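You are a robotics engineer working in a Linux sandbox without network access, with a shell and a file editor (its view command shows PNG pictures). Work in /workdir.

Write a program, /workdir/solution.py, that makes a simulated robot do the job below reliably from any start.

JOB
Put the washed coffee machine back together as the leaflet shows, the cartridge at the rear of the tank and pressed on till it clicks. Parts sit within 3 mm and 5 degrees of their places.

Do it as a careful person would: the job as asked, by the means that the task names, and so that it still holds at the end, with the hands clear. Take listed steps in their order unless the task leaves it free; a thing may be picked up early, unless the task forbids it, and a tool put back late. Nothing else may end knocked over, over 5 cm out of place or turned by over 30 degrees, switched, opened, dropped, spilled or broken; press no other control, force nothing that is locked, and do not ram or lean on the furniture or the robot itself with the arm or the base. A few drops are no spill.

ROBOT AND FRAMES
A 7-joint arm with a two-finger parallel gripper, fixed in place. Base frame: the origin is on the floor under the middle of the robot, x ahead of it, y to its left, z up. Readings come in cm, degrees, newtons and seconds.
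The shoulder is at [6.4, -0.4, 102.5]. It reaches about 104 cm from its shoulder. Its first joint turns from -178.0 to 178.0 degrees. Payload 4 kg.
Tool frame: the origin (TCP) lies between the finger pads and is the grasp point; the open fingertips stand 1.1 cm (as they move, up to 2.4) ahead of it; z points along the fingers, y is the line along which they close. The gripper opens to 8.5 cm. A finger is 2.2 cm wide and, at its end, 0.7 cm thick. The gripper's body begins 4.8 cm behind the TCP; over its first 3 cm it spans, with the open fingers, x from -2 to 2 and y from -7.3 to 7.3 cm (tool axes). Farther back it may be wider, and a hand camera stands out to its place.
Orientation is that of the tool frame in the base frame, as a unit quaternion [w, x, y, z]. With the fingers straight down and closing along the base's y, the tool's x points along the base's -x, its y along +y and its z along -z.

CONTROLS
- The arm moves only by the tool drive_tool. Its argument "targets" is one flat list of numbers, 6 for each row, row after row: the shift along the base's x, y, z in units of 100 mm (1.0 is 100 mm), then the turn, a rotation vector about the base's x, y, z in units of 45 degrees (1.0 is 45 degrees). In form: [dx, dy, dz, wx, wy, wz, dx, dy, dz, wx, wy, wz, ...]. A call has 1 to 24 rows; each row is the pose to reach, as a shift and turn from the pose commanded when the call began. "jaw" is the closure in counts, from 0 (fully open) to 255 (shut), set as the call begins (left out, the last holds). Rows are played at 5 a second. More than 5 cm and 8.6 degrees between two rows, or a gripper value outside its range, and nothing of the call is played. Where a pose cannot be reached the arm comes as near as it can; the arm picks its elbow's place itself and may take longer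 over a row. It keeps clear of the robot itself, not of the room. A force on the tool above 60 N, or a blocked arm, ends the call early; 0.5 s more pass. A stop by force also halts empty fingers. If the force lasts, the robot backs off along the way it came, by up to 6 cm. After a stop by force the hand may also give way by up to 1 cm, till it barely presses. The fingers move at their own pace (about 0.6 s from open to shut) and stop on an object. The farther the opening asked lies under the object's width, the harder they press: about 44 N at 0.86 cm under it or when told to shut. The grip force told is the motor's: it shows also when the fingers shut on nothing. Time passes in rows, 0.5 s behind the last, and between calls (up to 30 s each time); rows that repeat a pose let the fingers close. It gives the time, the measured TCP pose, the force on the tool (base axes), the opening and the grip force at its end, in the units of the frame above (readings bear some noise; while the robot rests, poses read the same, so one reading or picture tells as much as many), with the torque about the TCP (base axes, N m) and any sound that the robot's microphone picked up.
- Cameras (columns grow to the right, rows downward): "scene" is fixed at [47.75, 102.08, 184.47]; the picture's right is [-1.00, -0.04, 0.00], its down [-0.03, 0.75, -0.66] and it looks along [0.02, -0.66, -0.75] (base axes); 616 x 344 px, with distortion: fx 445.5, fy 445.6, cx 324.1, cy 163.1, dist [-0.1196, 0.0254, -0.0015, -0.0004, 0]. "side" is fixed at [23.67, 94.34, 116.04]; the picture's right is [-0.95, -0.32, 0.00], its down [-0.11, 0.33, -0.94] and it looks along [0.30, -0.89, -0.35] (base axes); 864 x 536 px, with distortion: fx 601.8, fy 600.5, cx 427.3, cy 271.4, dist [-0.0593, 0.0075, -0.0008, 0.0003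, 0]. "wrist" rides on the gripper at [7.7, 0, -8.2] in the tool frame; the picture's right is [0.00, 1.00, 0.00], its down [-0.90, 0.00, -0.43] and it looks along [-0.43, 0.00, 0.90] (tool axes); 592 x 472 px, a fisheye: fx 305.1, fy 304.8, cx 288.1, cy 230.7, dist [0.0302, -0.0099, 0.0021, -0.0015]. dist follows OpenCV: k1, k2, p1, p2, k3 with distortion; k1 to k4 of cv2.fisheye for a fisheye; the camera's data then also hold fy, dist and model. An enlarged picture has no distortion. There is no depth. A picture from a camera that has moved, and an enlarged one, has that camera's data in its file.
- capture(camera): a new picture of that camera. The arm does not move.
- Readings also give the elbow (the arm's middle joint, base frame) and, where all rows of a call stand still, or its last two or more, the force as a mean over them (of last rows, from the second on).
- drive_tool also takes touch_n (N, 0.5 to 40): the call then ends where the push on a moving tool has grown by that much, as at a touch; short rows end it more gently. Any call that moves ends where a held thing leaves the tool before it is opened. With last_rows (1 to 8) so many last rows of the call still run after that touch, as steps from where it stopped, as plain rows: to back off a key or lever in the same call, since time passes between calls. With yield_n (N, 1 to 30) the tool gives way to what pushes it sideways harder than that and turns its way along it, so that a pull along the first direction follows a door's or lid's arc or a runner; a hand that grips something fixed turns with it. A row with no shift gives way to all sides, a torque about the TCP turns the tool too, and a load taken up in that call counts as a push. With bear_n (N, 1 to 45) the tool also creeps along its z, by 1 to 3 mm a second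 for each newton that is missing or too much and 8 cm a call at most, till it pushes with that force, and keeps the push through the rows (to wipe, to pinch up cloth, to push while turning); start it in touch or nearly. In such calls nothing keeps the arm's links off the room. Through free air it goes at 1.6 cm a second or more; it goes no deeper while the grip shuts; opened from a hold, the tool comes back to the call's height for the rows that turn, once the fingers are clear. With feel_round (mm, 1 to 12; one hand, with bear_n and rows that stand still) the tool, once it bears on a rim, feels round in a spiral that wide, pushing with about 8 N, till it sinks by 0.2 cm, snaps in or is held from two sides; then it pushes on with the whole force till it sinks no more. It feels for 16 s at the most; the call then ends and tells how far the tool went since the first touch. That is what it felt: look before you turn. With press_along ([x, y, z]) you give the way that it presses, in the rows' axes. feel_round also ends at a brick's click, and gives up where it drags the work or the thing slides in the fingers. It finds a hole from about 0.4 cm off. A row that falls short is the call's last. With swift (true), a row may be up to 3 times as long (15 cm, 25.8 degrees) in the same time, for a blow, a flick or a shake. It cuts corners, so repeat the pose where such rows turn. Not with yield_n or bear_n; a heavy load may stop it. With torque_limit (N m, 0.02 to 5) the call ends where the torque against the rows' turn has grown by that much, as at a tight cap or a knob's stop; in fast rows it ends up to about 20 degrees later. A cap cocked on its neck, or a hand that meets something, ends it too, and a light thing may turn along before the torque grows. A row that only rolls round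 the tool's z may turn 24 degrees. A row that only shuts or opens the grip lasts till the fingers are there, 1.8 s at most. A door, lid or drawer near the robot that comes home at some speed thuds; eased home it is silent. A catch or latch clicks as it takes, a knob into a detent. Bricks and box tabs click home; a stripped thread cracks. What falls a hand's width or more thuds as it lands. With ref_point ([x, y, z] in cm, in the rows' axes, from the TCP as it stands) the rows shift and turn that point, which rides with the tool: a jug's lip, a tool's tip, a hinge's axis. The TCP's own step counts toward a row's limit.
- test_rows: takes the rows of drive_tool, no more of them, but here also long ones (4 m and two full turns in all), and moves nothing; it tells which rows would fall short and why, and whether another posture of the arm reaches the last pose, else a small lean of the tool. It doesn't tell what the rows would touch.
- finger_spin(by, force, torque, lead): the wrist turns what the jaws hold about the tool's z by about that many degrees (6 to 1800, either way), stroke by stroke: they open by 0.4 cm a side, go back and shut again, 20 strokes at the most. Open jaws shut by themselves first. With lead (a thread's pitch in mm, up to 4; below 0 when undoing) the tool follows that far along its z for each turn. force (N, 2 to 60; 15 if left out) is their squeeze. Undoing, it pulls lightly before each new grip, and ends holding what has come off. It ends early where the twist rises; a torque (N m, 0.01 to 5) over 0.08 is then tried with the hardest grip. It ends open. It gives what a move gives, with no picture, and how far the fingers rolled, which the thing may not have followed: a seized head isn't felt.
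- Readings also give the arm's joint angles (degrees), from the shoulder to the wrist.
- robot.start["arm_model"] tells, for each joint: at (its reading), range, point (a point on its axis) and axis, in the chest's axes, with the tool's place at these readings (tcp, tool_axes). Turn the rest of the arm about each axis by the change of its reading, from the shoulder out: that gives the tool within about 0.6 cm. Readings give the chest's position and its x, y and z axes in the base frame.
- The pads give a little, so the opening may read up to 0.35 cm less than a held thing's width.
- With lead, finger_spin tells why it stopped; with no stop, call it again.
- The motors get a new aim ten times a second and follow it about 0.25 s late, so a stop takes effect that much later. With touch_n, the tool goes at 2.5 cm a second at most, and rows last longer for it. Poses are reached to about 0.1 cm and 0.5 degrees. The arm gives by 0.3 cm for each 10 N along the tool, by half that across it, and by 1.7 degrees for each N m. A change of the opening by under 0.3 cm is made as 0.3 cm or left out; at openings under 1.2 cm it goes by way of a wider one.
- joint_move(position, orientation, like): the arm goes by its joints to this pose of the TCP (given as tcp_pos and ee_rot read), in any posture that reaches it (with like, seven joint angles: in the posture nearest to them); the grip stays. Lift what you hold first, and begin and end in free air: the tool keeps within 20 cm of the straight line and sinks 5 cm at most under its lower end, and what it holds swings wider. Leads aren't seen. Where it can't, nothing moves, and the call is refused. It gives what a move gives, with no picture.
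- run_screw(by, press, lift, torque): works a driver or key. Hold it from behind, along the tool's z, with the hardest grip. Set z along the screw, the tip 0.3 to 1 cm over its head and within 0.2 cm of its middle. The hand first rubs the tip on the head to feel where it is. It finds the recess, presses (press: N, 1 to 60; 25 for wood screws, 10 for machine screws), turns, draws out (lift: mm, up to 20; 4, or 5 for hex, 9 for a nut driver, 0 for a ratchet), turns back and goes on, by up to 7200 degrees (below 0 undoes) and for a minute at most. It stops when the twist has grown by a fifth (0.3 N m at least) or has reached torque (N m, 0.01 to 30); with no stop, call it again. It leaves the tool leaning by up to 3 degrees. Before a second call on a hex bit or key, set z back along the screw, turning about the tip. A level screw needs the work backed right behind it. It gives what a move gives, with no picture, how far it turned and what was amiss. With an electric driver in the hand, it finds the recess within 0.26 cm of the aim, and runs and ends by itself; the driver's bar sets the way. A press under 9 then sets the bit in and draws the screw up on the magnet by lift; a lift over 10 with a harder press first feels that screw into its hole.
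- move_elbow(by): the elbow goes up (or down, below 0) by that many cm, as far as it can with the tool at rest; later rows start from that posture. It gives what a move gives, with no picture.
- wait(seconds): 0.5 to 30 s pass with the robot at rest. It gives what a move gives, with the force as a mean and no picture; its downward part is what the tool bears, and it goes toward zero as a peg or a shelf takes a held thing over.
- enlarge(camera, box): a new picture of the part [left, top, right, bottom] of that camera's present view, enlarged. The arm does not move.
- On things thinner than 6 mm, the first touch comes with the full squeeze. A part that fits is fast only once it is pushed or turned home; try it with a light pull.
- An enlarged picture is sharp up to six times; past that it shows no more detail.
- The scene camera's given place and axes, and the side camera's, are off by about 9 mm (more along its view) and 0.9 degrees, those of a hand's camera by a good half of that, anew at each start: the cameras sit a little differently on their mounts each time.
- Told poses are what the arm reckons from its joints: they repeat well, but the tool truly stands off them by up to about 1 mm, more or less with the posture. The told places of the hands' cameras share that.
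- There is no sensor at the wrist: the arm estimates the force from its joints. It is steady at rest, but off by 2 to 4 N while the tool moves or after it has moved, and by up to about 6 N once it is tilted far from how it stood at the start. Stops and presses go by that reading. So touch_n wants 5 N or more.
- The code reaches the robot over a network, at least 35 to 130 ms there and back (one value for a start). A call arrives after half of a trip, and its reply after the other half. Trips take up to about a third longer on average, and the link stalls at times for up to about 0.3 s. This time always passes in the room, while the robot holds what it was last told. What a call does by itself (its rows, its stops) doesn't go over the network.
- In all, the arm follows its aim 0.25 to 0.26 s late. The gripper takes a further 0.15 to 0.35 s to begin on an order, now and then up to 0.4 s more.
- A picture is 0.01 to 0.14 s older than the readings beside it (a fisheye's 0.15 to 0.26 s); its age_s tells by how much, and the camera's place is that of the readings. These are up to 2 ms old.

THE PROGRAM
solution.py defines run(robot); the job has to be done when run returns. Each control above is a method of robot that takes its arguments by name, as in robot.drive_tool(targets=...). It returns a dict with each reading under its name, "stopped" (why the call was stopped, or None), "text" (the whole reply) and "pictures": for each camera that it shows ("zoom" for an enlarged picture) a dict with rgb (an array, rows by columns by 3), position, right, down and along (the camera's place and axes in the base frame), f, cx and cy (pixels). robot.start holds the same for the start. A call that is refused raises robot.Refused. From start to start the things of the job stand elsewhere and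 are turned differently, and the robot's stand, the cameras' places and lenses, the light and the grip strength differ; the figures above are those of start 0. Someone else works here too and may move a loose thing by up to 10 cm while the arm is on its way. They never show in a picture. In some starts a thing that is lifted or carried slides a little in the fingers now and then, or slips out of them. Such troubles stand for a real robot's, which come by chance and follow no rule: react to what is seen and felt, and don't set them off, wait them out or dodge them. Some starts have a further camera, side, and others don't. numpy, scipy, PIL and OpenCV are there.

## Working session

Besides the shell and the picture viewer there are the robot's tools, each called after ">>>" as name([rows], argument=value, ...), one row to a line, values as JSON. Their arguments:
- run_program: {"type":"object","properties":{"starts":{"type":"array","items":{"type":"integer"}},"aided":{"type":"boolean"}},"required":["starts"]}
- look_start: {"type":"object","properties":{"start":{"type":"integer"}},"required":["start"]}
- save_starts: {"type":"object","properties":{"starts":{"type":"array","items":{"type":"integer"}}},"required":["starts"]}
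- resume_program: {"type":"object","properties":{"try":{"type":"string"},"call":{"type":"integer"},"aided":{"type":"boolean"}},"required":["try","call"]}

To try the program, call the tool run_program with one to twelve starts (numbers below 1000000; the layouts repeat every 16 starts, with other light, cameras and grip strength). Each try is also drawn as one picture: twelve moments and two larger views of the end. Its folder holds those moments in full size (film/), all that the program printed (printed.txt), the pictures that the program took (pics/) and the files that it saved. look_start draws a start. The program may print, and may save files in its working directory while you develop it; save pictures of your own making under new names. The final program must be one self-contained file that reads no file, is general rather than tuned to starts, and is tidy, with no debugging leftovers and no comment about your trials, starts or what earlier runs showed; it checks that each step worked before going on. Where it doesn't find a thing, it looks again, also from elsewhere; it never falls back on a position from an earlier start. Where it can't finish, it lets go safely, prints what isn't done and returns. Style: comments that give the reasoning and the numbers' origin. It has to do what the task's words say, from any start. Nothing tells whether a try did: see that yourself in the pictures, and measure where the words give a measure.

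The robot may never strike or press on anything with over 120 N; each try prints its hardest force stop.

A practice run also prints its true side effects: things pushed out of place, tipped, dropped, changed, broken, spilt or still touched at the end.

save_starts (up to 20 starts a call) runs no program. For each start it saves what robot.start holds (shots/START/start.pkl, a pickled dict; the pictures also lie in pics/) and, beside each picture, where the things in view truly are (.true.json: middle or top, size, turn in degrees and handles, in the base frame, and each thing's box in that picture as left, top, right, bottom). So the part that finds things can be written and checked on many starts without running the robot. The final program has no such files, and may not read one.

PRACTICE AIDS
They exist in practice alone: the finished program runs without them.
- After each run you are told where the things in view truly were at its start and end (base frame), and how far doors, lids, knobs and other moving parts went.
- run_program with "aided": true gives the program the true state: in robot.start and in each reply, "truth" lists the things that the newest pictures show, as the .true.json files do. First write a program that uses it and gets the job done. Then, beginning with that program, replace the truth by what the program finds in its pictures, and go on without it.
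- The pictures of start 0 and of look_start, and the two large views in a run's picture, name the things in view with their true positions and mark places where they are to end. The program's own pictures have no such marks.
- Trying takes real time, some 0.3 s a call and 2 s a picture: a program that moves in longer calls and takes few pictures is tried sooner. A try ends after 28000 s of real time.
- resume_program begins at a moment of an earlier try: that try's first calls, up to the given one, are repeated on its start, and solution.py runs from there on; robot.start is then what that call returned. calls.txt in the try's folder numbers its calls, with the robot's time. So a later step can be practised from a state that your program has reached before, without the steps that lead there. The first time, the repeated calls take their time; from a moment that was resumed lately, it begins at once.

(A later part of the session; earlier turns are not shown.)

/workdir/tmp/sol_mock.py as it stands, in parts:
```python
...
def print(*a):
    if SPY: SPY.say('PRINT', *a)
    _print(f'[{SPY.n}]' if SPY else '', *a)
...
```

>>> run_program(starts=[2009,2010,2011,2012,2013,2014,2016,2017,2018,2019])

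```text
start 2009: the program ran to its end; ended at 1031 s after 534 calls; force stops 0; side effects: none; picture: runs/034_start2009/film.png
truly, at the start (base frame, cm): coffee machine middle [64.0, 2.1, 82.5], turned -80.0 degrees; water tank middle [63.4, 24.7, 79.0], turned 97.0 degrees; riser pipe middle [51.1, 34.0, 80.2], turned -89.0 degrees; tank lid middle [62.8, 35.5, 75.2], turned -61.0 degrees; coffee jug middle [72.3, -24.5, 78.0], turned 74.0 degrees; jug lid middle [52.4, -46.1, 75.1], turned -46.0 degrees; mixing tube middle [51.2, 27.0, 78.6], turned -89.0 degrees; basket bracket middle [47.6, -12.8, 75.4], turned -91.0 degrees; filter basket middle [46.1, -28.9, 77.0], turned -10.0 degrees; mesh filter middle [48.2, 7.4, 76.3], turned 147.0 degrees; basket lid middle [59.3, -30.9, 75.8], turned 94.0 degrees; outlet arm middle [42.8, 36.7, 75.2], turned 92.0 degrees; coffee scoop middle [76.3, 25.1, 74.9], turned 96.0 degrees; filter cartridge middle [61.1, 47.0, 75.3], turned -154.0 degrees
truly, at the end (base frame, cm): coffee machine middle [64.0, 2.1, 82.5], turned -80.0 degrees; water tank middle [62.4, 10.5, 90.0], turned -80.0 degrees; riser pipe middle [62.5, 10.5, 91.2], turned 100.0 degrees; tank lid middle [62.5, 10.5, 95.6], turned -80.0 degrees; coffee jug middle [65.3, -4.8, 80.6], turned -80.0 degrees; jug lid middle [65.0, -2.8, 85.0], turned 145.0 degrees; mixing tube middle [65.0, -2.9, 82.8], turned -93.0 degrees; basket bracket middle [64.4, -0.4, 89.3], turned -80.0 degrees; filter basket middle [64.9, -2.7, 90.2], turned -39.0 degrees; mesh filter middle [64.9, -2.8, 90.0], turned -60.0 degrees; basket lid middle [64.9, -2.8, 94.5], turned 105.0 degrees; outlet arm middle [63.8, 3.8, 97.0], turned -79.0 degrees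; coffee scoop middle [58.5, 3.4, 81.2], turned -79.0 degrees; filter cartridge middle [65.6, 11.1, 89.8], turned 137.0 degrees
truly, parts that move: microwave start button slides from 0 (shut) to 2 (open) mm: -0 at the start, -0 to -0 on the way, -0 at the end
The coffee machine is together again.

start 2010: the program ran to its end; ended at 1191 s after 634 calls; force stops 0; side effects: none; picture: runs/034_start2010/film.png
truly, at the start (base frame, cm): coffee machine middle [59.4, -6.3, 82.5], turned -92.0 degrees; water tank middle [59.0, 15.4, 79.0], turned -98.0 degrees; riser pipe middle [42.6, 33.8, 80.2], turned -98.0 degrees; tank lid middle [72.1, 31.0, 75.2], turned 95.0 degrees; coffee jug middle [63.6, -32.6, 78.0], turned -172.0 degrees; jug lid middle [66.9, -45.8, 75.1], turned -67.0 degrees; mixing tube middle [41.7, 26.9, 78.6], turned -98.0 degrees; basket bracket middle [40.5, -17.8, 75.4], turned -147.0 degrees; filter basket middle [44.6, -32.5, 77.0], turned -70.0 degrees; mesh filter middle [42.3, 1.2, 76.3], turned -84.0 degrees; basket lid middle [52.9, -45.1, 75.8], turned -96.0 degrees; outlet arm middle [75.8, 15.7, 75.2], turned 81.0 degrees; coffee scoop middle [49.8, 13.2, 74.9], turned -3.0 degrees; filter cartridge middle [65.9, 40.6, 75.3], turned -52.0 degrees
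truly, at the end (base frame, cm): coffee machine middle [59.4, -6.3, 82.5], turned -92.0 degrees; water tank middle [59.7, 2.2, 90.0], turned -92.0 degrees; riser pipe middle [59.7, 2.2, 91.2], turned -77.0 degrees; tank lid middle [59.8, 2.2, 95.6], turned 88.0 degrees; coffee jug middle [59.2, -13.3, 80.6], turned -92.0 degrees; jug lid middle [59.2, -11.4, 85.0], turned -29.0 degrees; mixing tube middle [59.2, -11.4, 82.8], turned -91.0 degrees; basket bracket middle [59.3, -8.9, 89.3], turned -92.0 degrees; filter basket middle [59.2, -11.2, 90.2], turned 15.0 degrees; mesh filter middle [59.3, -11.2, 90.0], turned 118.0 degrees; basket lid middle [59.2, -11.3, 94.5], turned 36.0 degrees; outlet arm middle [59.5, -4.5, 97.0], turned -92.0 degrees; coffee scoop middle [54.3, -3.9, 81.2], turned -93.0 degrees; filter cartridge middle [63.0, 2.1, 89.8], turned -177.0 degrees
truly, parts that move: microwave start button slides from 0 (shut) to 2 (open) mm: -0 at the start, -0 to -0 on the way, -0 at the end
Trying again: the jug lid has slipped out of the fingers.
Trying again: the bracket has slipped out of the fingers.
Trying again: the mesh has slipped out of the fingers.
Trying again: the scoop stops 0.9 cm short.
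The coffee machine is together again.

start 2011: the program ran to its end; ended at 943 s after 492 calls; force stops 0; side effects: none; picture: runs/034_start2011/film.png
truly, at the start (base frame, cm): coffee machine middle [55.3, 41.6, 82.5], turned -49.0 degrees; water tank middle [39.2, 52.9, 79.0], turned 149.0 degrees; riser pipe middle [18.0, 51.6, 80.2], turned -40.0 degrees; tank lid middle [35.5, 70.0, 75.2], turned -26.0 degrees; coffee jug middle [77.2, 29.6, 78.0], turned -69.0 degrees; jug lid middle [84.6, 13.1, 75.1], turned 99.0 degrees; mixing tube middle [23.3, 47.1, 78.6], turned -40.0 degrees; basket bracket middle [47.3, 18.2, 75.4], turned -47.0 degrees; filter basket middle [59.3, 4.7, 77.0], turned -75.0 degrees; mesh filter middle [63.8, 20.8, 76.3], turned -63.0 degrees; basket lid middle [73.8, -4.2, 75.8], turned -175.0 degrees; outlet arm middle [36.6, 30.7, 75.2], turned -171.0 degrees; coffee scoop middle [6.9, 58.1, 74.9], turned 58.0 degrees; filter cartridge middle [15.4, 66.5, 75.3], turned -176.0 degrees
truly, at the end (base frame, cm): coffee machine middle [55.3, 41.6, 82.5], turned -49.0 degrees; water tank middle [49.7, 48.0, 90.0], turned -49.0 degrees; riser pipe middle [49.7, 48.0, 91.2], turned -139.0 degrees; tank lid middle [49.6, 48.0, 95.6], turned -49.0 degrees; coffee jug middle [59.9, 36.3, 80.6], turned -49.0 degrees; jug lid middle [58.7, 37.9, 85.0], turned 36.0 degrees; mixing tube middle [58.6, 37.8, 82.8], turned -168.0 degrees; basket bracket middle [57.0, 39.6, 89.3], turned -49.0 degrees; filter basket middle [58.5, 37.8, 90.2], turned 147.0 degrees; mesh filter middle [58.5, 37.8, 90.0], turned 70.0 degrees; basket lid middle [58.5, 37.8, 94.5], turned -74.0 degrees; outlet arm middle [54.0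, 42.9, 97.0], turned -50.0 degrees; coffee scoop middle [50.0, 39.8, 81.2], turned -49.0 degrees; filter cartridge middle [52.1, 50.1, 89.8], turned -133.0 degrees
truly, parts that move: microwave start button slides from 0 (shut) to 2 (open) mm: -0 at the start, -0 to -0 on the way, -0 at the end
The coffee machine is together again.

start 2012: the program ran to its end; ended at 1108 s after 575 calls; force stops 0; side effects: none; picture: runs/034_start2012/film.png
truly, at the start (base frame, cm): coffee machine middle [67.9, 17.8, 82.5], turned -89.0 degrees; water tank middle [74.8, 36.7, 79.0], turned -98.0 degrees; riser pipe middle [50.2, 52.2, 80.2], turned -85.0 degrees; tank lid middle [65.5, 57.1, 75.2], turned 8.0 degrees; coffee jug middle [76.6, -3.3, 78.0], turned 8.0 degrees; jug lid middle [65.5, -34.3, 75.1], turned -176.0 degrees; mixing tube middle [50.9, 45.2, 78.6], turned -85.0 degrees; basket bracket middle [51.9, -0.4, 75.4], turned -91.0 degrees; filter basket middle [52.3, -19.1, 77.0], turned 108.0 degrees; mesh filter middle [63.0, -0.4, 76.3], turned -95.0 degrees; basket lid middle [72.4, -16.9, 75.8], turned -99.0 degrees; outlet arm middle [51.7, 23.2, 75.2], turned -140.0 degrees; coffee scoop middle [48.4, 35.6, 75.1], turned -166.0 degrees; filter cartridge middle [62.0, 42.1, 75.3], turned 67.0 degrees
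truly, at the end (base frame, cm): coffee machine middle [67.9, 17.8, 82.5], turned -89.0 degrees; water tank middle [67.7, 26.3, 90.0], turned -89.0 degrees; riser pipe middle [67.7, 26.3, 91.2], turned -178.0 degrees; tank lid middle [67.7, 26.4, 95.6], turned -89.0 degrees; coffee jug middle [68.0, 10.9, 80.6], turned -88.0 degrees; jug lid middle [68.0, 13.0, 85.0], turned -86.0 degrees; mixing tube middle [68.0, 13.0, 82.8], turned -73.0 degrees; basket bracket middle [68.0, 15.2, 89.3], turned -89.0 degrees; filter basket middle [68.0, 12.9, 90.2], turned -178.0 degrees; mesh filter middle [68.1, 12.8, 90.0], turned 44.0 degrees; basket lid middle [68.0, 12.9, 94.5], turned -99.0 degrees; outlet arm middle [67.9, 19.6, 97.0], turned -89.0 degrees; coffee scoop middle [62.7, 19.9, 81.2], turned -89.0 degrees; filter cartridge middle [71.0, 26.4, 89.8], turned -97.0 degrees
truly, parts that move: microwave start button slides from 0 (shut) to 2 (open) mm: -0 at the start, -0 to -0 on the way, -0 at the end
Trying again: the cartridge has slipped out of the fingers.
The basket lid doesn't sit well and is set right.
The coffee machine is together again.

start 2013: the program ran to its end; ended at 1041 s after 530 calls; force stops 0; side effects: none; picture: runs/034_start2013/film.png
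truly, at the start (base frame, cm): coffee machine middle [67.3, 0.5, 82.5], turned -91.0 degrees; water tank middle [66.3, 19.4, 79.0], turned -74.0 degrees; riser pipe middle [49.3, 29.8, 80.2], turned -82.0 degrees; tank lid middle [53.2, 3.8, 75.2], turned 150.0 degrees; coffee jug middle [79.6, -21.8, 78.0], turned 171.0 degrees; jug lid middle [76.7, -43.4, 75.1], turned 121.0 degrees; mixing tube middle [50.3, 22.9, 78.6], turned -82.0 degrees; basket bracket middle [52.4, -11.7, 75.4], turned -92.0 degrees; filter basket middle [52.9, -26.2, 77.0], turned -81.0 degrees; mesh filter middle [64.2, -22.4, 76.3], turned -95.0 degrees; basket lid middle [62.0, -42.0, 75.8], turned -143.0 degrees; outlet arm middle [78.1, 26.6, 75.2], turned 111.0 degrees; coffee scoop middle [79.3, 7.8, 74.9], turned -45.0 degrees; filter cartridge middle [60.4, 46.3, 75.3], turned -41.0 degrees; drying block middle [50.3, 22.9, 75.6], turned -82.0 degrees
truly, at the end (base frame, cm): coffee machine middle [67.3, 0.5, 82.5], turned -91.0 degrees; water tank middle [67.4, 9.0, 90.0], turned -91.0 degrees; riser pipe middle [67.3, 9.0, 91.2], turned 179.0 degrees; tank lid middle [67.4, 9.0, 95.6], turned 89.0 degrees; coffee jug middle [67.3, -6.5, 80.6], turned -91.0 degrees; jug lid middle [67.3, -4.5, 85.0], turned -177.0 degrees; mixing tube middle [67.3, -4.5, 82.8], turned 90.0 degrees; basket bracket middle [67.3, -2.1, 89.3], turned -91.0 degrees; filter basket middle [67.3, -4.5, 90.2], turned -54.0 degrees; mesh filter middle [67.2, -4.5, 90.0], turned 80.0 degrees; basket lid middle [67.2, -4.5, 94.5], turned -70.0 degrees; outlet arm middle [67.3, 2.2, 97.0], turned -91.0 degrees; coffee scoop middle [62.1, 2.7, 81.2], turned -92.0 degrees; filter cartridge middle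 [70.6, 9.0, 89.8], turned 171.0 degrees
truly, parts that move: microwave start button slides from 0 (shut) to 2 (open) mm: -0 at the start, -0 to -0 on the way, -0 at the end
Trying again: the basket is not where it was.
The coffee machine is together again.

start 2014: the program ran to its end; ended at 908 s after 497 calls; force stops 0; side effects: none; picture: runs/034_start2014/film.png
truly, at the start (base frame, cm): coffee machine middle [68.9, -3.2, 82.5], turned -88.0 degrees; water tank middle [71.7, 20.4, 79.0], turned 69.0 degrees; riser pipe middle [60.5, 30.1, 80.2], turned -93.0 degrees; tank lid middle [56.7, 43.1, 75.2], turned 159.0 degrees; coffee jug middle [77.4, -27.0, 78.0], turned 20.0 degrees; jug lid middle [79.6, -43.3, 75.1], turned -172.0 degrees; mixing tube middle [60.1, 23.1, 78.6], turned -93.0 degrees; basket bracket middle [52.6, -10.9, 75.4], turned -76.0 degrees; filter basket middle [50.3, -37.6, 77.0], turned -121.0 degrees; mesh filter middle [62.3, -24.7, 76.3], turned -82.0 degrees; basket lid middle [63.5, -45.7, 75.8], turned 175.0 degrees; outlet arm middle [80.1, 5.1, 75.2], turned -93.0 degrees; coffee scoop middle [47.8, 7.1, 74.9], turned 28.0 degrees; filter cartridge middle [48.5, 19.6, 75.3], turned -24.0 degrees; drying block middle [60.1, 23.1, 75.6], turned -93.0 degrees
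truly, at the end (base frame, cm): coffee machine middle [68.9, -3.2, 82.5], turned -88.0 degrees; water tank middle [68.7, 5.4, 90.0], turned -88.0 degrees; riser pipe middle [68.7, 5.4, 91.2], turned -178.0 degrees; tank lid middle [68.7, 5.4, 95.6], turned 92.0 degrees; coffee jug middle [69.2, -10.0, 80.6], turned -88.0 degrees; jug lid middle [69.2, -8.2, 85.0], turned -77.0 degrees; mixing tube middle [69.2, -8.2, 82.8], turned -89.0 degrees; basket bracket middle [69.0, -5.7, 89.3], turned -88.0 degrees; filter basket middle [69.1, -8.1, 90.2], turned -90.0 degrees; mesh filter middle [69.1, -8.1, 90.0], turned -38.0 degrees; basket lid middle [69.0, -8.1, 94.5], turned -139.0 degrees; outlet arm middle [68.9, -1.4, 97.0], turned -88.0 degrees; coffee scoop middle [63.7, -1.1, 81.2], turned -88.0 degrees; filter cartridge middle [71.9, 5.5, 89.8], turned 174.0 degrees
truly, parts that move: microwave start button slides from 0 (shut) to 2 (open) mm: -0 at the start, -0 to -0 on the way, -0 at the end
The coffee machine is together again.

start 2016: the program ran to its end; ended at 948 s after 506 calls; force stops 0; side effects: none; picture: runs/034_start2016/film.png
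truly, at the start (base frame, cm): coffee machine middle [64.1, 0.5, 82.5], turned -98.0 degrees; water tank middle [76.9, 21.0, 79.0], turned -115.0 degrees; riser pipe middle [48.5, 34.5, 80.2], turned -90.0 degrees; tank lid middle [66.4, 38.0, 75.2], turned -22.0 degrees; coffee jug middle [72.1, -21.5, 78.0], turned -87.0 degrees; jug lid middle [70.2, -44.0, 75.1], turned -160.0 degrees; mixing tube middle [48.5, 27.5, 78.6], turned -90.0 degrees; basket bracket middle [44.3, -12.1, 75.4], turned 141.0 degrees; filter basket middle [46.5, -34.7, 77.0], turned 117.0 degrees; mesh filter middle [60.3, -22.6, 76.3], turned 79.0 degrees; basket lid middle [59.0, -33.5, 75.8], turned -90.0 degrees; outlet arm middle [48.2, 7.6, 75.2], turned 88.0 degrees; coffee scoop middle [53.7, 46.4, 74.9], turned -43.0 degrees; filter cartridge middle [57.3, 23.6, 75.3], turned 75.0 degrees
truly, at the end (base frame, cm): coffee machine middle [64.1, 0.5, 82.5], turned -98.0 degrees; water tank middle [65.4, 9.0, 90.0], turned -98.0 degrees; riser pipe middle [65.4, 9.0, 91.2], turned -99.0 degrees; tank lid middle [65.5, 9.0, 95.6], turned -99.0 degrees; coffee jug middle [63.1, -6.3, 80.6], turned -98.0 degrees; jug lid middle [63.4, -4.4, 85.0], turned -106.0 degrees; mixing tube middle [63.4, -4.4, 82.8], turned -99.0 degrees; basket bracket middle [63.7, -2.0, 89.3], turned -98.0 degrees; filter basket middle [63.4, -4.3, 90.2], turned -143.0 degrees; mesh filter middle [63.4, -4.3, 90.0], turned -76.0 degrees; basket lid middle [63.4, -4.3, 94.5], turned -96.0 degrees; outlet arm middle [64.4, 2.3, 97.0], turned -99.0 degrees; coffee scoop middle [59.2, 3.5, 81.2], turned -98.0 degrees; filter cartridge middle [68.6, 8.5, 89.8], turned 178.0 degrees
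truly, parts that move: microwave start button slides from 0 (shut) to 2 (open) mm: -0 at the start, -0 to -0 on the way, -0 at the end
The coffee machine is together again.

start 2017: the program ran to its end; ended at 1084 s after 571 calls; force stops 0; side effects: none; picture: runs/034_start2017/film.png
truly, at the start (base frame, cm): coffee machine middle [68.8, 2.3, 82.5], turned -96.0 degrees; water tank middle [67.4, 22.6, 79.0], turned -90.0 degrees; riser pipe middle [53.5, 34.5, 80.2], turned -90.0 degrees; tank lid middle [81.0, 28.3, 75.2], turned 31.0 degrees; coffee jug middle [74.2, -25.2, 78.0], turned -87.0 degrees; jug lid middle [74.7, -41.6, 75.1], turned -76.0 degrees; mixing tube middle [53.5, 27.5, 78.6], turned -90.0 degrees; basket bracket middle [50.4, -11.5, 75.4], turned 165.0 degrees; filter basket middle [50.9, -25.1, 77.0], turned -78.0 degrees; mesh filter middle [63.7, -18.9, 76.3], turned -89.0 degrees; basket lid middle [55.7, -39.3, 75.8], turned 5.0 degrees; outlet arm middle [53.9, 4.6, 75.2], turned 107.0 degrees; coffee scoop middle [57.6, 35.6, 74.9], turned 17.0 degrees; filter cartridge middle [62.8, 41.8, 75.3], turned 93.0 degrees; drying block middle [53.5, 27.5, 75.6], turned -90.0 degrees
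truly, at the end (base frame, cm): coffee machine middle [68.8, 2.3, 82.5], turned -96.0 degrees; water tank middle [69.7, 10.7, 90.0], turned -96.0 degrees; riser pipe middle [69.7, 10.6, 91.2], turned -126.0 degrees; tank lid middle [69.7, 10.6, 95.6], turned 84.0 degrees; coffee jug middle [68.0, -4.6, 80.6], turned -96.0 degrees; jug lid middle [68.2, -2.7, 85.0], turned 138.0 degrees; mixing tube middle [68.3, -2.7, 82.8], turned -82.0 degrees; basket bracket middle [68.5, -0.3, 89.3], turned -96.0 degrees; filter basket middle [68.2, -2.7, 90.2], turned 5.0 degrees; mesh filter middle [68.2, -2.8, 90.0], turned 84.0 degrees; basket lid middle [68.2, -2.9, 94.5], turned 137.0 degrees; outlet arm middle [69.0, 3.8, 97.0], turned -97.0 degrees; coffee scoop middle [63.8, 5.1, 81.2], turned -98.0 degrees; filter cartridge middle [72.9, 10.3, 89.8], turned 165.0 degrees
truly, parts that move: microwave start button slides from 0 (shut) to 2 (open) mm: -0 at the start, -0 to -0 on the way, -0 at the end
The jug lid doesn't sit well and is set right.
The coffee machine is together again.

start 2018: the program ran to its end; ended at 892 s after 512 calls; force stops 0; side effects: none; picture: runs/034_start2018/film.png
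truly, at the start (base frame, cm): coffee machine middle [55.3, 1.0, 82.5], turned -75.0 degrees; water tank middle [75.4, 14.0, 79.0], turned -128.0 degrees; riser pipe middle [46.8, 35.7, 80.2], turned -102.0 degrees; tank lid middle [70.0, 25.4, 75.2], turned -94.0 degrees; coffee jug middle [60.9, -26.1, 78.0], turned -105.0 degrees; jug lid middle [63.7, -40.3, 75.1], turned -98.0 degrees; mixing tube middle [45.4, 28.8, 78.6], turned -102.0 degrees; basket bracket middle [38.0, -12.1, 75.4], turned -90.0 degrees; filter basket middle [36.0, -26.7, 77.0], turned 63.0 degrees; mesh filter middle [48.2, -21.9, 76.3], turned -85.0 degrees; basket lid middle [45.7, -44.0, 75.8], turned 172.0 degrees; outlet arm middle [37.3, 5.0, 75.2], turned 130.0 degrees; coffee scoop middle [33.7, 38.7, 74.9], turned 60.0 degrees; filter cartridge middle [52.8, 51.3, 75.3], turned -121.0 degrees; drying block middle [45.4, 28.8, 75.6], turned -102.0 degrees
truly, at the end (base frame, cm): coffee machine middle [55.3, 1.0, 82.5], turned -75.0 degrees; water tank middle [53.2, 9.2, 90.0], turned -76.0 degrees; riser pipe middle [53.2, 9.2, 91.2], turned 105.0 degrees; tank lid middle [53.2, 9.1, 95.6], turned -75.0 degrees; coffee jug middle [57.0, -5.7, 80.6], turned -76.0 degrees; jug lid middle [56.6, -3.9, 85.0], turned -27.0 degrees; mixing tube middle [56.6, -3.9, 82.8], turned -152.0 degrees; basket bracket middle [56.0, -1.5, 89.3], turned -75.0 degrees; filter basket middle [56.5, -3.8, 90.2], turned 141.0 degrees; mesh filter middle [56.5, -3.7, 90.0], turned 3.0 degrees; basket lid middle [56.6, -3.9, 94.5], turned -41.0 degrees; outlet arm middle [54.9, 2.6, 97.0], turned -76.0 degrees; coffee scoop middle [49.7, 1.8, 81.2], turned -76.0 degrees; filter cartridge middle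 [56.3, 10.0, 89.8], turned 4.0 degrees
truly, parts that move: microwave start button slides from 0 (shut) to 2 (open) mm: -0 at the start, -0 to -0 on the way, -0 at the end
Trying again: the jug is not where it was.
The coffee machine is together again.

start 2019: the program ran to its end; ended at 1303 s after 676 calls; force stops 0; side effects: none; picture: runs/034_start2019/film.png
truly, at the start (base frame, cm): coffee machine middle [69.2, 29.6, 82.5], turned -41.0 degrees; water tank middle [58.2, 47.9, 79.0], turned -60.0 degrees; riser pipe middle [29.5, 34.4, 80.2], turned -49.0 degrees; tank lid middle [47.3, 55.0, 75.2], turned -109.0 degrees; coffee jug middle [86.3, 11.6, 78.0], turned -52.0 degrees; jug lid middle [98.2, 5.9, 75.1], turned 136.0 degrees; mixing tube middle [34.2, 29.2, 78.6], turned -49.0 degrees; basket bracket middle [60.1, 4.7, 75.4], turned -45.0 degrees; filter basket middle [71.7, -7.2, 77.0], turned -40.0 degrees; mesh filter middle [67.1, 11.3, 76.3], turned -46.0 degrees; basket lid middle [88.8, -10.7, 75.8], turned -68.0 degrees; outlet arm middle [52.6, 21.8, 75.2], turned -41.0 degrees; coffee scoop middle [47.2, 11.9, 74.9], turned -31.0 degrees; filter cartridge middle [46.2, 39.3, 75.3], turned 59.0 degrees; drying block middle [34.2, 29.2, 75.6], turned -49.0 degrees
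truly, at the end (base frame, cm): coffee machine middle [69.2, 29.6, 82.5], turned -41.0 degrees; water tank middle [62.8, 35.1, 90.0], turned -41.0 degrees; riser pipe middle [62.7, 35.1, 91.2], turned -11.0 degrees; tank lid middle [62.7, 35.1, 95.6], turned -41.0 degrees; coffee jug middle [74.5, 25.0, 80.6], turned -40.0 degrees; jug lid middle [73.0, 26.3, 85.0], turned -131.0 degrees; mixing tube middle [73.0, 26.3, 82.8], turned -36.0 degrees; basket bracket middle [71.2, 27.9, 89.3], turned -41.0 degrees; filter basket middle [73.0, 26.4, 90.2], turned -12.0 degrees; mesh filter middle [73.1, 26.3, 90.0], turned 35.0 degrees; basket lid middle [73.0, 26.4, 94.5], turned -18.0 degrees; outlet arm middle [67.8, 30.8, 97.0], turned -40.0 degrees; coffee scoop middle [64.2, 27.0, 81.2], turned -40.0 degrees; filter cartridge middle [64.9, 37.5, 89.8], turned -136.0 degrees
Trying again: the tank lid has slipped out of the fingers.
Trying again: the scoop has slipped out of the fingers.
Trying again: the scoop has slipped out of the fingers.
Trying again: the scoop is not in its seat.
The coffee machine is together again.
```

```bash
cd /workdir; cat dev/verd.py; cat > tmp/v034.txt <<'EOF'
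2009|64.0 2.1 -80|62.4 10.5 90.0 -80|62.5 10.5 91.2|62.5 10.5 95.6 -80|65.3 -4.8 80.6 -80|65.0 -2.8 85.0|65.0 -2.9 82.8|64.4 -0.4 89.3 -80|64.9 -2.7 90.2|64.9 -2.8 90.0|64.9 -2.8 94.5|63.8 3.8 97.0 -79|58.5 3.4 81.2 -79|65.6 11.1 89.8
2010|59.4 -6.3 -92|59.7 2.2 90.0 -92|59.7 2.2 91.2|59.8 2.2 95.6 88|59.2 -13.3 80.6 -92|59.2 -11.4 85.0|59.2 -11.4 82.8|59.3 -8.9 89.3 -92|59.2 -11.2 90.2|59.3 -11.2 90.0|59.2 -11.3 94.5|59.5 -4.5 97.0 -92|54.3 -3.9 81.2 -93|63.0 2.1 89.8
2011|55.3 41.6 -49|49.7 48.0 90.0 -49|49.7 48.0 91.2|49.6 48.0 95.6 -49|59.9 36.3 80.6 -49|58.7 37.9 85.0|58.6 37.8 82.8|57.0 39.6 89.3 -49|58.5 37.8 90.2|58.5 37.8 90.0|58.5 37.8 94.5|54.0 42.9 97.0 -50|50.0 39.8 81.2 -49|52.1 50.1 89.8
2012|67.9 17.8 -89|67.7 26.3 90.0 -89|67.7 26.3 91.2|67.7 26.4 95.6 -89|68.0 10.9 80.6 -88|68.0 13.0 85.0|68.0 13.0 82.8|68.0 15.2 89.3 -89|68.0 12.9 90.2|68.1 12.8 90.0|68.0 12.9 94.5|67.9 19.6 97.0 -89|62.7 19.9 81.2 -89|71.0 26.4 89.8
2013|67.3 0.5 -91|67.4 9.0 90.0 -91|67.3 9.0 91.2|67.4 9.0 95.6 89|67.3 -6.5 80.6 -91|67.3 -4.5 85.0|67.3 -4.5 82.8|67.3 -2.1 89.3 -91|67.3 -4.5 90.2|67.2 -4.5 90.0|67.2 -4.5 94.5|67.3 2.2 97.0 -91|62.1 2.7 81.2 -92|70.6 9.0 89.8
2014|68.9 -3.2 -88|68.7 5.4 90.0 -88|68.7 5.4 91.2|68.7 5.4 95.6 92|69.2 -10.0 80.6 -88|69.2 -8.2 85.0|69.2 -8.2 82.8|69.0 -5.7 89.3 -88|69.1 -8.1 90.2|69.1 -8.1 90.0|69.0 -8.1 94.5|68.9 -1.4 97.0 -88|63.7 -1.1 81.2 -88|71.9 5.5 89.8
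2016|64.1 0.5 -98|65.4 9.0 90.0 -98|65.4 9.0 91.2|65.5 9.0 95.6 -99|63.1 -6.3 80.6 -98|63.4 -4.4 85.0|63.4 -4.4 82.8|63.7 -2.0 89.3 -98|63.4 -4.3 90.2|63.4 -4.3 90.0|63.4 -4.3 94.5|64.4 2.3 97.0 -99|59.2 3.5 81.2 -98|68.6 8.5 89.8
2017|68.8 2.3 -96|69.7 10.7 90.0 -96|69.7 10.6 91.2|69.7 10.6 95.6 84|68.0 -4.6 80.6 -96|68.2 -2.7 85.0|68.3 -2.7 82.8|68.5 -0.3 89.3 -96|68.2 -2.7 90.2|68.2 -2.8 90.0|68.2 -2.9 94.5|69.0 3.8 97.0 -97|63.8 5.1 81.2 -98|72.9 10.3 89.8
2018|55.3 1.0 -75|53.2 9.2 90.0 -76|53.2 9.2 91.2|53.2 9.1 95.6 -75|57.0 -5.7 80.6 -76|56.6 -3.9 85.0|56.6 -3.9 82.8|56.0 -1.5 89.3 -75|56.5 -3.8 90.2|56.5 -3.7 90.0|56.6 -3.9 94.5|54.9 2.6 97.0 -76|49.7 1.8 81.2 -76|56.3 10.0 89.8
2019|69.2 29.6 -41|62.8 35.1 90.0 -41|62.7 35.1 91.2|62.7 35.1 95.6 -41|74.5 25.0 80.6 -40|73.0 26.3 85.0|73.0 26.3 82.8|71.2 27.9 89.3 -41|73.0 26.4 90.2|73.1 26.3 90.0|73.0 26.4 94.5|67.8 30.8 97.0 -40|64.2 27.0 81.2 -40|64.9 37.5 89.8
EOF
cd dev; python3 verd.py ../tmp/v034.txt
```

```text
"""verd.py FILE: lines 'start | machine x y yaw | 13 parts x y z yaw in the order of the run's report'"""
import sys; sys.path.insert(0,'/workdir/src')
from b_parts import *
np.set_printoptions(precision=2,suppress=True)
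N=['tank','pipe','tank lid','jug','jug lid','tube','bracket','basket','mesh','basket lid','outlet arm','scoop','cartridge']
rows={n:[] for n in N}
for line in open(sys.argv[1]):
    s,m,*ps=[np.array(x.split(),float) for x in line.split('|')]
    M=shift(m[0],m[1],82.5)@turn(Z,m[2])@shift(-PARTS['machine'].model.middle-[0,.2,-.125]); w=[]
    for n,t in zip(N,ps):
        p=PARTS[n]; d=apply(inv(M),t[:3])-apply(p.seat,p.model.middle); k=p.turns
        yaw=(t[3]-m[2]+180/k)%(360/k)-180/k if k and len(t)>3 else 0
        rows[n].append([*d,yaw]); w.append((np.linalg.norm(d),n,d,yaw))
    w.sort(key=lambda x:-x[0]); print(int(s[0]),'; '.join(f'{n} {f:.2f} {d}' for f,n,d,y in w[:3]),'| max yaw',max(abs(x[3]) for x in w))
for n in N: print(f'{n:11}','mean',np.mean(rows[n],0),'sd',np.std(rows[n],0))
2009 jug 0.21 [ 0.19  0.08 -0.03]; tube 0.15 [ 0.1   0.12 -0.  ]; outlet arm 0.15 [ 0.04  0.1  -0.1 ] | max yaw 1.0
2010 jug 0.18 [ 0.17  0.04 -0.03]; cartridge 0.15 [-0.02  0.1   0.1 ]; mesh 0.13 [-0.1   0.07 -0.03] | max yaw 1.0
2011 jug 0.19 [ 0.18 -0.01 -0.03]; outlet arm 0.18 [-0.08 -0.13 -0.1 ]; tank lid 0.14 [-0.07 -0.1  -0.07] | max yaw 1.0
2012 jug lid 0.20 [-0.2   0.02  0.  ]; tube 0.20 [-0.2   0.02 -0.  ]; tank lid 0.13 [-0.1  -0.05 -0.07] | max yaw 1.0
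2013 jug 0.21 [ 0.16  0.12 -0.03]; pipe 0.15 [ 0.   -0.15  0.  ]; scoop 0.14 [ 0.09 -0.04 -0.1 ] | max yaw 1.0
2014 cartridge 0.17 [-0.09  0.1   0.1 ]; tank lid 0.16 [-0.1   0.1  -0.07]; scoop 0.15 [-0.08  0.08 -0.1 ] | max yaw 0
2016 tank lid 0.24 [-0.11  0.2  -0.07]; cartridge 0.18 [-0.05  0.14  0.1 ]; basket 0.17 [-0.15 -0.03 -0.07] | max yaw 1.0
2017 basket lid 0.29 [ 0.28 -0.05 -0.03]; outlet arm 0.26 [ 0.24  0.04 -0.1 ]; tank lid 0.17 [ 0.15  0.03 -0.07] | max yaw 2.0
2018 tank lid 0.16 [ 0.13  0.07 -0.07]; mesh 0.16 [-0.15 -0.06 -0.03]; cartridge 0.15 [0.07 0.1  0.1 ] | max yaw 1.0
2019 jug 0.19 [ 0.18  0.01 -0.03]; scoop 0.17 [ 0.13 -0.04 -0.1 ]; outlet arm 0.14 [-0.09 -0.01 -0.1 ] | max yaw 1.0
tank        mean [-0.01  0.    0.   -0.1 ] sd [0.05 0.07 0.   0.3 ]
pipe        mean [-0.01 -0.    0.    0.  ] sd [0.07 0.08 0.   0.  ]
tank lid    mean [-0.02  0.02 -0.07 -0.1 ] sd [0.09 0.1  0.   0.3 ]
jug         mean [ 0.12  0.01 -0.03  0.1 ] sd [0.07 0.07 0.   0.54]
jug lid     mean [0.   0.04 0.   0.  ] sd [0.08 0.07 0.   0.  ]
tube        mean [ 0.01  0.03 -0.    0.  ] sd [0.08 0.05 0.   0.  ]
bracket     mean [-0.01  0.   -0.09  0.  ] sd [0.04 0.04 0.   0.  ]
basket      mean [-0.06 -0.   -0.07  0.  ] sd [0.05 0.06 0.   0.  ]
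mesh        mean [-0.03  0.01 -0.03  0.  ] sd [0.09 0.06 0.   0.  ]
basket lid  mean [ 0.04 -0.02 -0.03  0.  ] sd [0.1  0.05 0.   0.  ]
outlet arm  mean [ 0.    0.02 -0.1  -0.2 ] sd [0.1  0.06 0.   0.75]
scoop       mean [ 0.   -0.01 -0.1  -0.3 ] sd [0.07 0.04 0.   0.9 ]
cartridge   mean [-0.01  0.03  0.1   0.  ] sd [0.07 0.07 0.   0.  ]
```

View /workdir/runs/034_start2019/film.png

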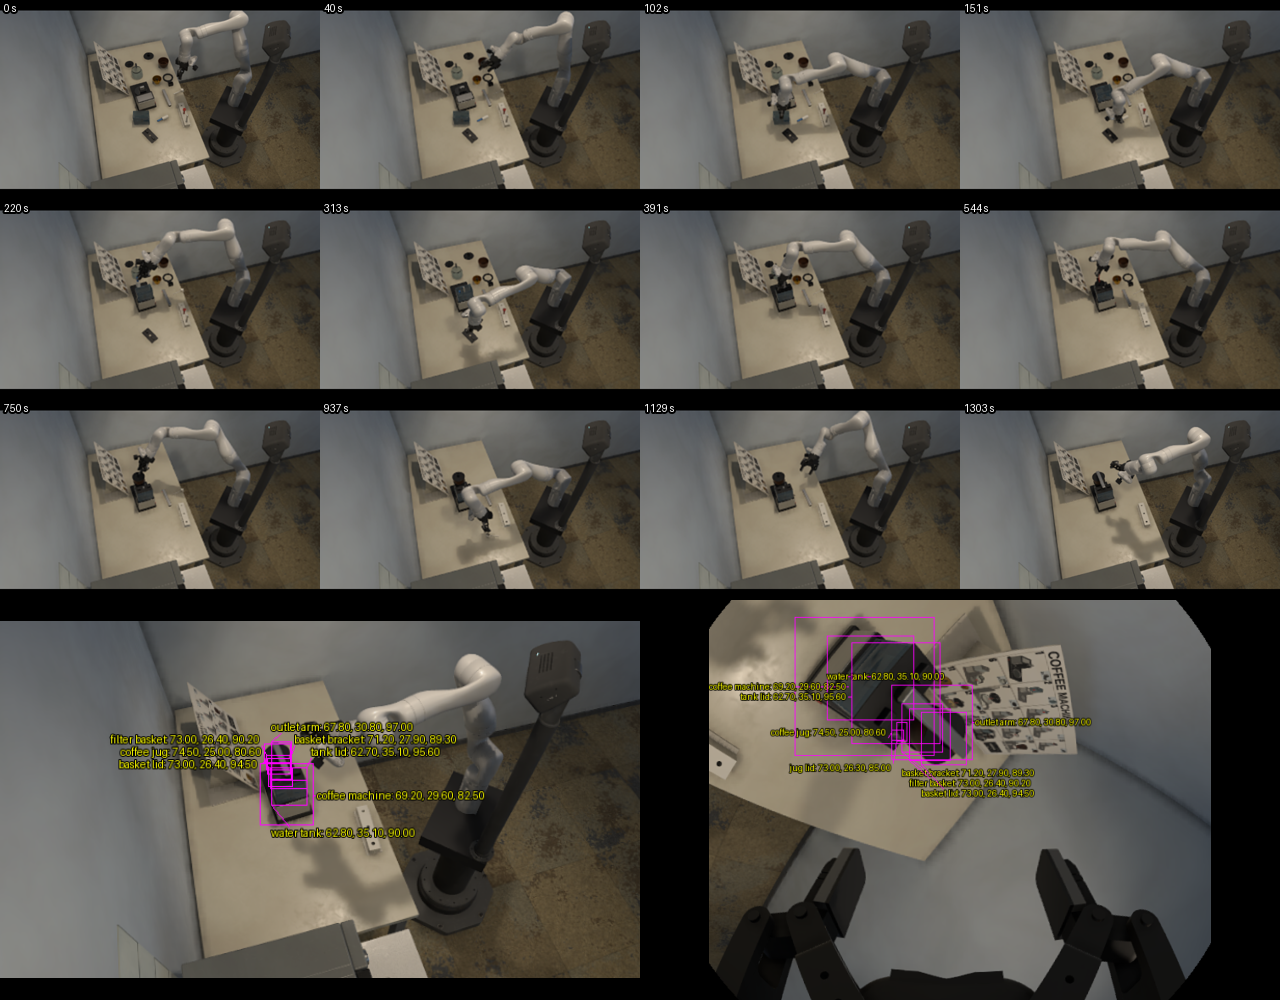

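```bash
cd /workdir; python3 - <<'EOF'
import ast,re,collections
src=open('solution.py').read(); t=ast.parse(src)
defs=set()
for n in ast.walk(t):
    if isinstance(n,(ast.FunctionDef,ast.ClassDef)): defs.add(n.name)
for n in t.body:
    if isinstance(n,ast.Assign):
        for x in ast.walk(n):
            if isinstance(x,ast.Name) and isinstance(x.ctx,ast.Store): defs.add(x.id)
    if isinstance(n,(ast.Import,ast.ImportFrom)): defs|={a.asname or a.name for a in n.names}
loads=collections.Counter()
for n in ast.walk(t):
    if isinstance(n,ast.Name) and isinstance(n.ctx,ast.Load): loads[n.id]+=1
    if isinstance(n,ast.Attribute) and isinstance(n.ctx,ast.Load): loads[n.attr]+=1
print('unused defs',[d for d in defs if not loads[d]])
stores={n.attr for n in ast.walk(t) if isinstance(n,ast.Attribute) and isinstance(n.ctx,ast.Store)}
print('unused attrs',[a for a in stores if not loads[a]])
for f in ast.walk(t):
    if isinstance(f,ast.FunctionDef):
        st={n.id for n in ast.walk(f) if isinstance(n,ast.Name) and isinstance(n.ctx,ast.Store)}|{a.arg for a in f.args.args}
        ld={n.id for n in ast.walk(f) if isinstance(n,ast.Name) and isinstance(n.ctx,ast.Load)}
        u=st-ld-{'_','self'}
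        if u: print(f.name,u)
print('longest',max(map(len,src.splitlines())), sum(len(l)>130 for l in src.splitlines()))
EOF
grep -niE "trial|start [0-9]|run [0-9]|earlier run|layout|debug|TODO|seed" solution.py; sed -n 60,241p src/a_geometry.py
```

```text
unused defs ['wrap']
unused attrs []
grasp {'pose'}
hidden {'poses'}
longest 141 5
758:        trial = copy.copy(guess)
759:        trial.move(guess.about @ twist(step) @ inv(guess.about))
760:        fit(views, [trial], others, width)
761:        if best is None or trial.support > best.support + 0.03:
762:            best = trial
    return T


def apply(T, points):
    return np.asarray(points, float) @ T[:3, :3].T + T[:3, 3]


def heading(v):
    return np.degrees(np.arctan2(v[1], v[0]))


def angle_between(a, b):
    return np.degrees(np.arccos(np.clip(np.sum(unit(a) * unit(b), -1), -1, 1)))


# ----------------------------------------------------------------------------------------
# Solids. Each has a mesh (to predict its edges in a picture) and a distance function (to
# keep the hand off it).
# ----------------------------------------------------------------------------------------
class Box:
    """A box between the given x, y and z bounds, with edges rounded by `radius`."""

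    def __init__(self, x, y, z, colour=None, radius=0.0, place=np.eye(4)):
        bounds = np.array([(-b, b) if np.isscalar(b) else b for b in (x, y, z)], float)
        self.place = place @ shift(bounds.mean(1))
        self.half = np.abs(bounds[:, 1] - bounds[:, 0]) / 2
        self.colour, self.radius = colour, radius

    def mesh(self):
        signs = np.array([(i, j, k) for i in (-1, 1) for j in (-1, 1) for k in (-1, 1)])
        # Three steps to a quarter circle follow a rounded edge within 3 % of its radius.
        c, s = np.cos(np.pi / 6), 0.5
        ball = np.array([(1, 0, 0), (0, 1, 0), (0, 0, 1), (c, s, 0), (s, c, 0), (c, 0, s), (s, 0, c),
                         (0, c, s), (0, s, c), unit([1, 1, 1])] if self.radius else [(0, 0, 0)], float)
        corners = self.half - self.radius + self.radius * ball
        points = (signs[:, None] * corners).reshape(-1, 3)
        faces = ConvexHull(points).simplices
        a, b, c = points[faces.T]
        inward = np.sum(np.cross(b - a, c - a) * a, 1) < 0
        faces[inward] = faces[inward, ::-1]
        return apply(self.place, points), faces

    def distance(self, points):
        q = np.abs(apply(inv(self.place), points)) - self.half + self.radius
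        return np.linalg.norm(np.maximum(q, 0), axis=-1) + np.minimum(q.max(-1), 0) - self.radius


class Lathe:
    """A turned shape: a closed outline of (radius, height) pairs, counter-clockwise."""

    def __init__(self, outline, colour=None, place=np.eye(4)):
        self.outline, self.colour, self.place = np.array(outline, float), colour, place

    def mesh(self, n=32):
        a = np.arange(n) * 2 * np.pi / n
        r, z = self.outline.T[:, :, None]
        points = np.stack([r * np.cos(a), r * np.sin(a), z + 0 * a], -1).reshape(-1, 3)
        index = np.arange(len(points)).reshape(-1, n)
        index = np.where(r == 0, index[:, :1], index)
        p, q = index, np.roll(index, -1, 1)
        s, t = np.roll(p, -1, 0), np.roll(q, -1, 0)
        faces = np.concatenate([np.stack([p, q, t], -1), np.stack([p, t, s], -1)]).reshape(-1, 3)
        return apply(self.place, points), faces[np.all(faces != np.roll(faces, 1, 1), 1)]

    def distance(self, points):
        local = apply(inv(self.place), points)
        r, z = np.hypot(local[..., 0], local[..., 1]), local[..., 2]
        nearest, inside = np.full(r.shape, np.inf), np.zeros(r.shape, bool)
        for (r0, z0), (r1, z1) in zip(self.outline, np.roll(self.outline, -1, 0)):
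            if r0 == r1 == 0:
                continue
            dr, dz = r1 - r0, z1 - z0
            u = np.clip(((r - r0) * dr + (z - z0) * dz) / (dr * dr + dz * dz), 0, 1)
            nearest = np.minimum(nearest, np.hypot(r - r0 - u * dr, z - z0 - u * dz))
            if dz:
                inside ^= ((z0 > z) != (z1 > z)) & (r < r0 + (z - z0) * dr / dz)
        return np.where(inside, -nearest, nearest)


def rod(radius, z0, z1, colour=None, bevel=0.0, place=np.eye(4)):
    side = [(radius - bevel, z0), (radius, z0 + bevel), (radius, z1 - bevel), (radius - bevel, z1)]
    return Lathe([(0, z0)] + (side if bevel else side[1:3]) + [(0, z1)], colour, place)


def ring(inner, outer, z0, z1, colour=None, place=np.eye(4)):
    return Lathe([(inner, z0), (outer, z0), (outer, z1), (inner, z1)], colour, place)


def along(a, b):
    """A frame at a whose z points to b, for two points with the same y."""
    d = np.subtract(b, a)
    return shift(a) @ turn(Y, np.degrees(np.arctan2(d[0], d[2])))


def walls(x, y, z, thickness, colour=None, radius=0.0, place=np.eye(4)):
    """Four walls round a rectangle of the inner half widths x and y."""
    return ([Box(x + thickness, (s * y, s * (y + thickness)), z, colour, radius, place) for s in (-1, 1)]
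            + [Box((s * x, s * (x + thickness)), y + radius, z, colour, radius, place) for s in (-1, 1)])


class Model:
    """A thing made of solids. `hull`, if given, stands for it in the distance function."""

    def __init__(self, solids, hull=None):
        self.hull = hull or solids
        points, faces, colours, count = [], [], [], 0
        for solid in solids:
            p, f = solid.mesh()
            points.append(p)
            faces.append(f + count)
            colours += [solid.colour] * len(f)
            count += len(p)
        self.points, self.faces = np.concatenate(points), np.concatenate(faces)
        self.colours = np.array(colours)
        a, b, c = self.points[self.faces.T]
        self.normals = unit(np.cross(b - a, c - a))
        self.areas = np.linalg.norm(np.cross(b - a, c - a), axis=1) / 2
        outer = self.points if hull is None else np.concatenate([solid.mesh()[0] for solid in hull])
        low, high = outer.min(0), outer.max(0)
        self.middle, self.half = (low + high) / 2, (high - low) / 2
        self.reach = np.linalg.norm(self.points - self.middle, axis=1).max()
        # Every edge of a closed mesh occurs twice, so sorting pairs up its two faces.
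        pairs = np.sort(np.stack([self.faces, np.roll(self.faces, -1, 1)], -1).reshape(-1, 2), 1)
        order = np.lexsort(pairs.T)
        edges, sides = pairs[order[::2]], (order // 3).reshape(-1, 2)
        bend = np.sum(self.normals[sides[:, 0]] * self.normals[sides[:, 1]], 1)
        self.edges, self.sides = edges[bend < 0.9999], sides[bend < 0.9999]
        # On white, a chamfer's creases are too faint to be seen.
        self.sharp = bend[bend < 0.9999] < np.cos(np.radians(np.where(self.colours[self.sides[:, 0]] == 'white', 60, 40)))

    def distance(self, points):
        return np.min([solid.distance(points) for solid in self.hull], 0)

    def surface(self, count):
        """Points spread evenly over the surface, and the faces they lie on."""
        face = np.searchsorted(np.cumsum(self.areas), (np.arange(count) + 0.5) / count * self.areas.sum())
        # Multiples of two irrational numbers fill a triangle more evenly than random ones.
        u = np.arange(count)[:, None] * [0.7548777, 0.5698403] % 1
        u = np.where(u.sum(1, keepdims=True) > 1, 1 - u, u)
        a, b, c = self.points[self.faces[face].T]
        return a + u[:, :1] * (b - a) + u[:, 1:] * (c - a), face

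    def facing(self, eye):
        return np.sum(self.normals * (eye - self.points[self.faces[:, 0]]), 1) > 0

    def hides(self, eye, points, slack=0.03):
        """Which points lie behind this thing by more than the slack, seen from the eye."""
        rays = points - eye
        length = np.linalg.norm(rays, axis=1)
        u = np.clip(rays @ (self.middle - eye) / length ** 2, 0, 1)
        near = np.linalg.norm(eye + u[:, None] * rays - self.middle, axis=1) < self.reach
        out = np.zeros(len(points), bool)
        if near.any():
            # Written in a triangle's three corner rays, a ray that passes through it has three
            # positive weights, and their sum is its length in units of the way to the triangle.
            corners = self.points[self.faces[self.facing(eye)]] - eye
            corners = corners[np.abs(np.linalg.det(corners)) > 1e-9]
            inverse = np.linalg.inv(corners).transpose(2, 1, 0).astype(np.float32)
            w = [rays[near].astype(np.float32) @ m for m in inverse]
            out[near] = np.any((w[0] > 0) & (w[1] > 0) & (w[2] > 0)
                               & (w[0] + w[1] + w[2] > 1 + slack / length[near, None]), 1)
        return out

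    def contour(self, eye, spacing):
        """Points on the outlines and sharp edges seen from the eye. With each come the edge's
        direction, the way across it that leads off its visible face, and that face."""
        front = self.facing(eye)[self.sides]
        drawn = np.flatnonzero((front[:, 0] != front[:, 1]) | (self.sharp & front.all(1)))
        a, b = self.points[self.edges[drawn].T]
        # Edges are measured as the eye sees them, so those seen end-on get few points.
        length = np.linalg.norm(np.cross(b - a, unit((a + b) / 2 - eye)), axis=1)
        ends = np.cumsum(length)
        s = np.arange(spacing / 2, ends[-1], spacing)
        k = np.searchsorted(ends, s)
        u = 1 - (ends[k] - s) / length[k]
        points, tangent, edge = a[k] + u[:, None] * (b - a)[k], unit(b - a)[k], drawn[k]
        face = self.sides[edge, np.where(front[edge, 0], 0, 1)]
        out = unit(np.cross(tangent, points - eye))
        out *= np.sign(np.sum(out * (points - self.points[self.faces[face]].mean(1)), 1))[:, None]
        seen = ~self.hides(eye, points + 0.01 * out)
        return dict(points=points[seen], tangent=tangent[seen], out=out[seen], face=face[seen],
                    outline=~front[edge[seen]].all(1), edge=edge[seen], u=u[seen])
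```

```bash
cd /workdir; grep -n "'outline'\]\|'edge'\]\|'u'\]" src/*.py; grep -ln "wrap(" dev/*.py; awk 'length>128 {print FILENAME":"FNR": "$0}' src/*.py; grep -n "np.linalg.inv" src/*.py
```

```text
dev/ends.py
src/d_arm.py:115:         return np.array([bearing, heading((elbow[2], elbow @ radial(bearing))), 0, angle_between(elbow, fore), roll, bend, spin])
src/e_scene.py:129:         (kind, plumb, worse + 0.2 * bool(carrying)) for kind, plumb, worse in (('arc', False, 0), ('arc', True, 0.3), ('round', False, 0.5))]
src/e_scene.py:140:         legs = [np.concatenate([leg[:1], paced(leg, 2.0)]) if len(leg) > 1 else leg for leg in (up, over, down[-1:], down[::-1])]
src/g_look.py:172:         return ~np.any([model.hides(*(apply(inv(pose), spots) for spots in (eye, points))) for model, pose in self.others(name)], 0)
src/g_look.py:216:             likely += [np.r_[0, 0, 0, upright_again * (not lean) + spin * Z] for spin in np.outer(range(30, 181, 30), (1, -1)).flat]
src/g_look.py:305:             if name not in ORDER or (before is not None and np.less(offset(part.model, before, pose, part.turns), (0.4, 6)).all()):
src/g_look.py:477:             return any(self.find_in_holder(name, self.look_round(apply(pose, part.model.middle), 24 + reach, 4 + reach, 2, of=(name, pose)))
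src/a_geometry.py:217:            inverse = np.linalg.inv(corners).transpose(2, 1, 0).astype(np.float32)
```

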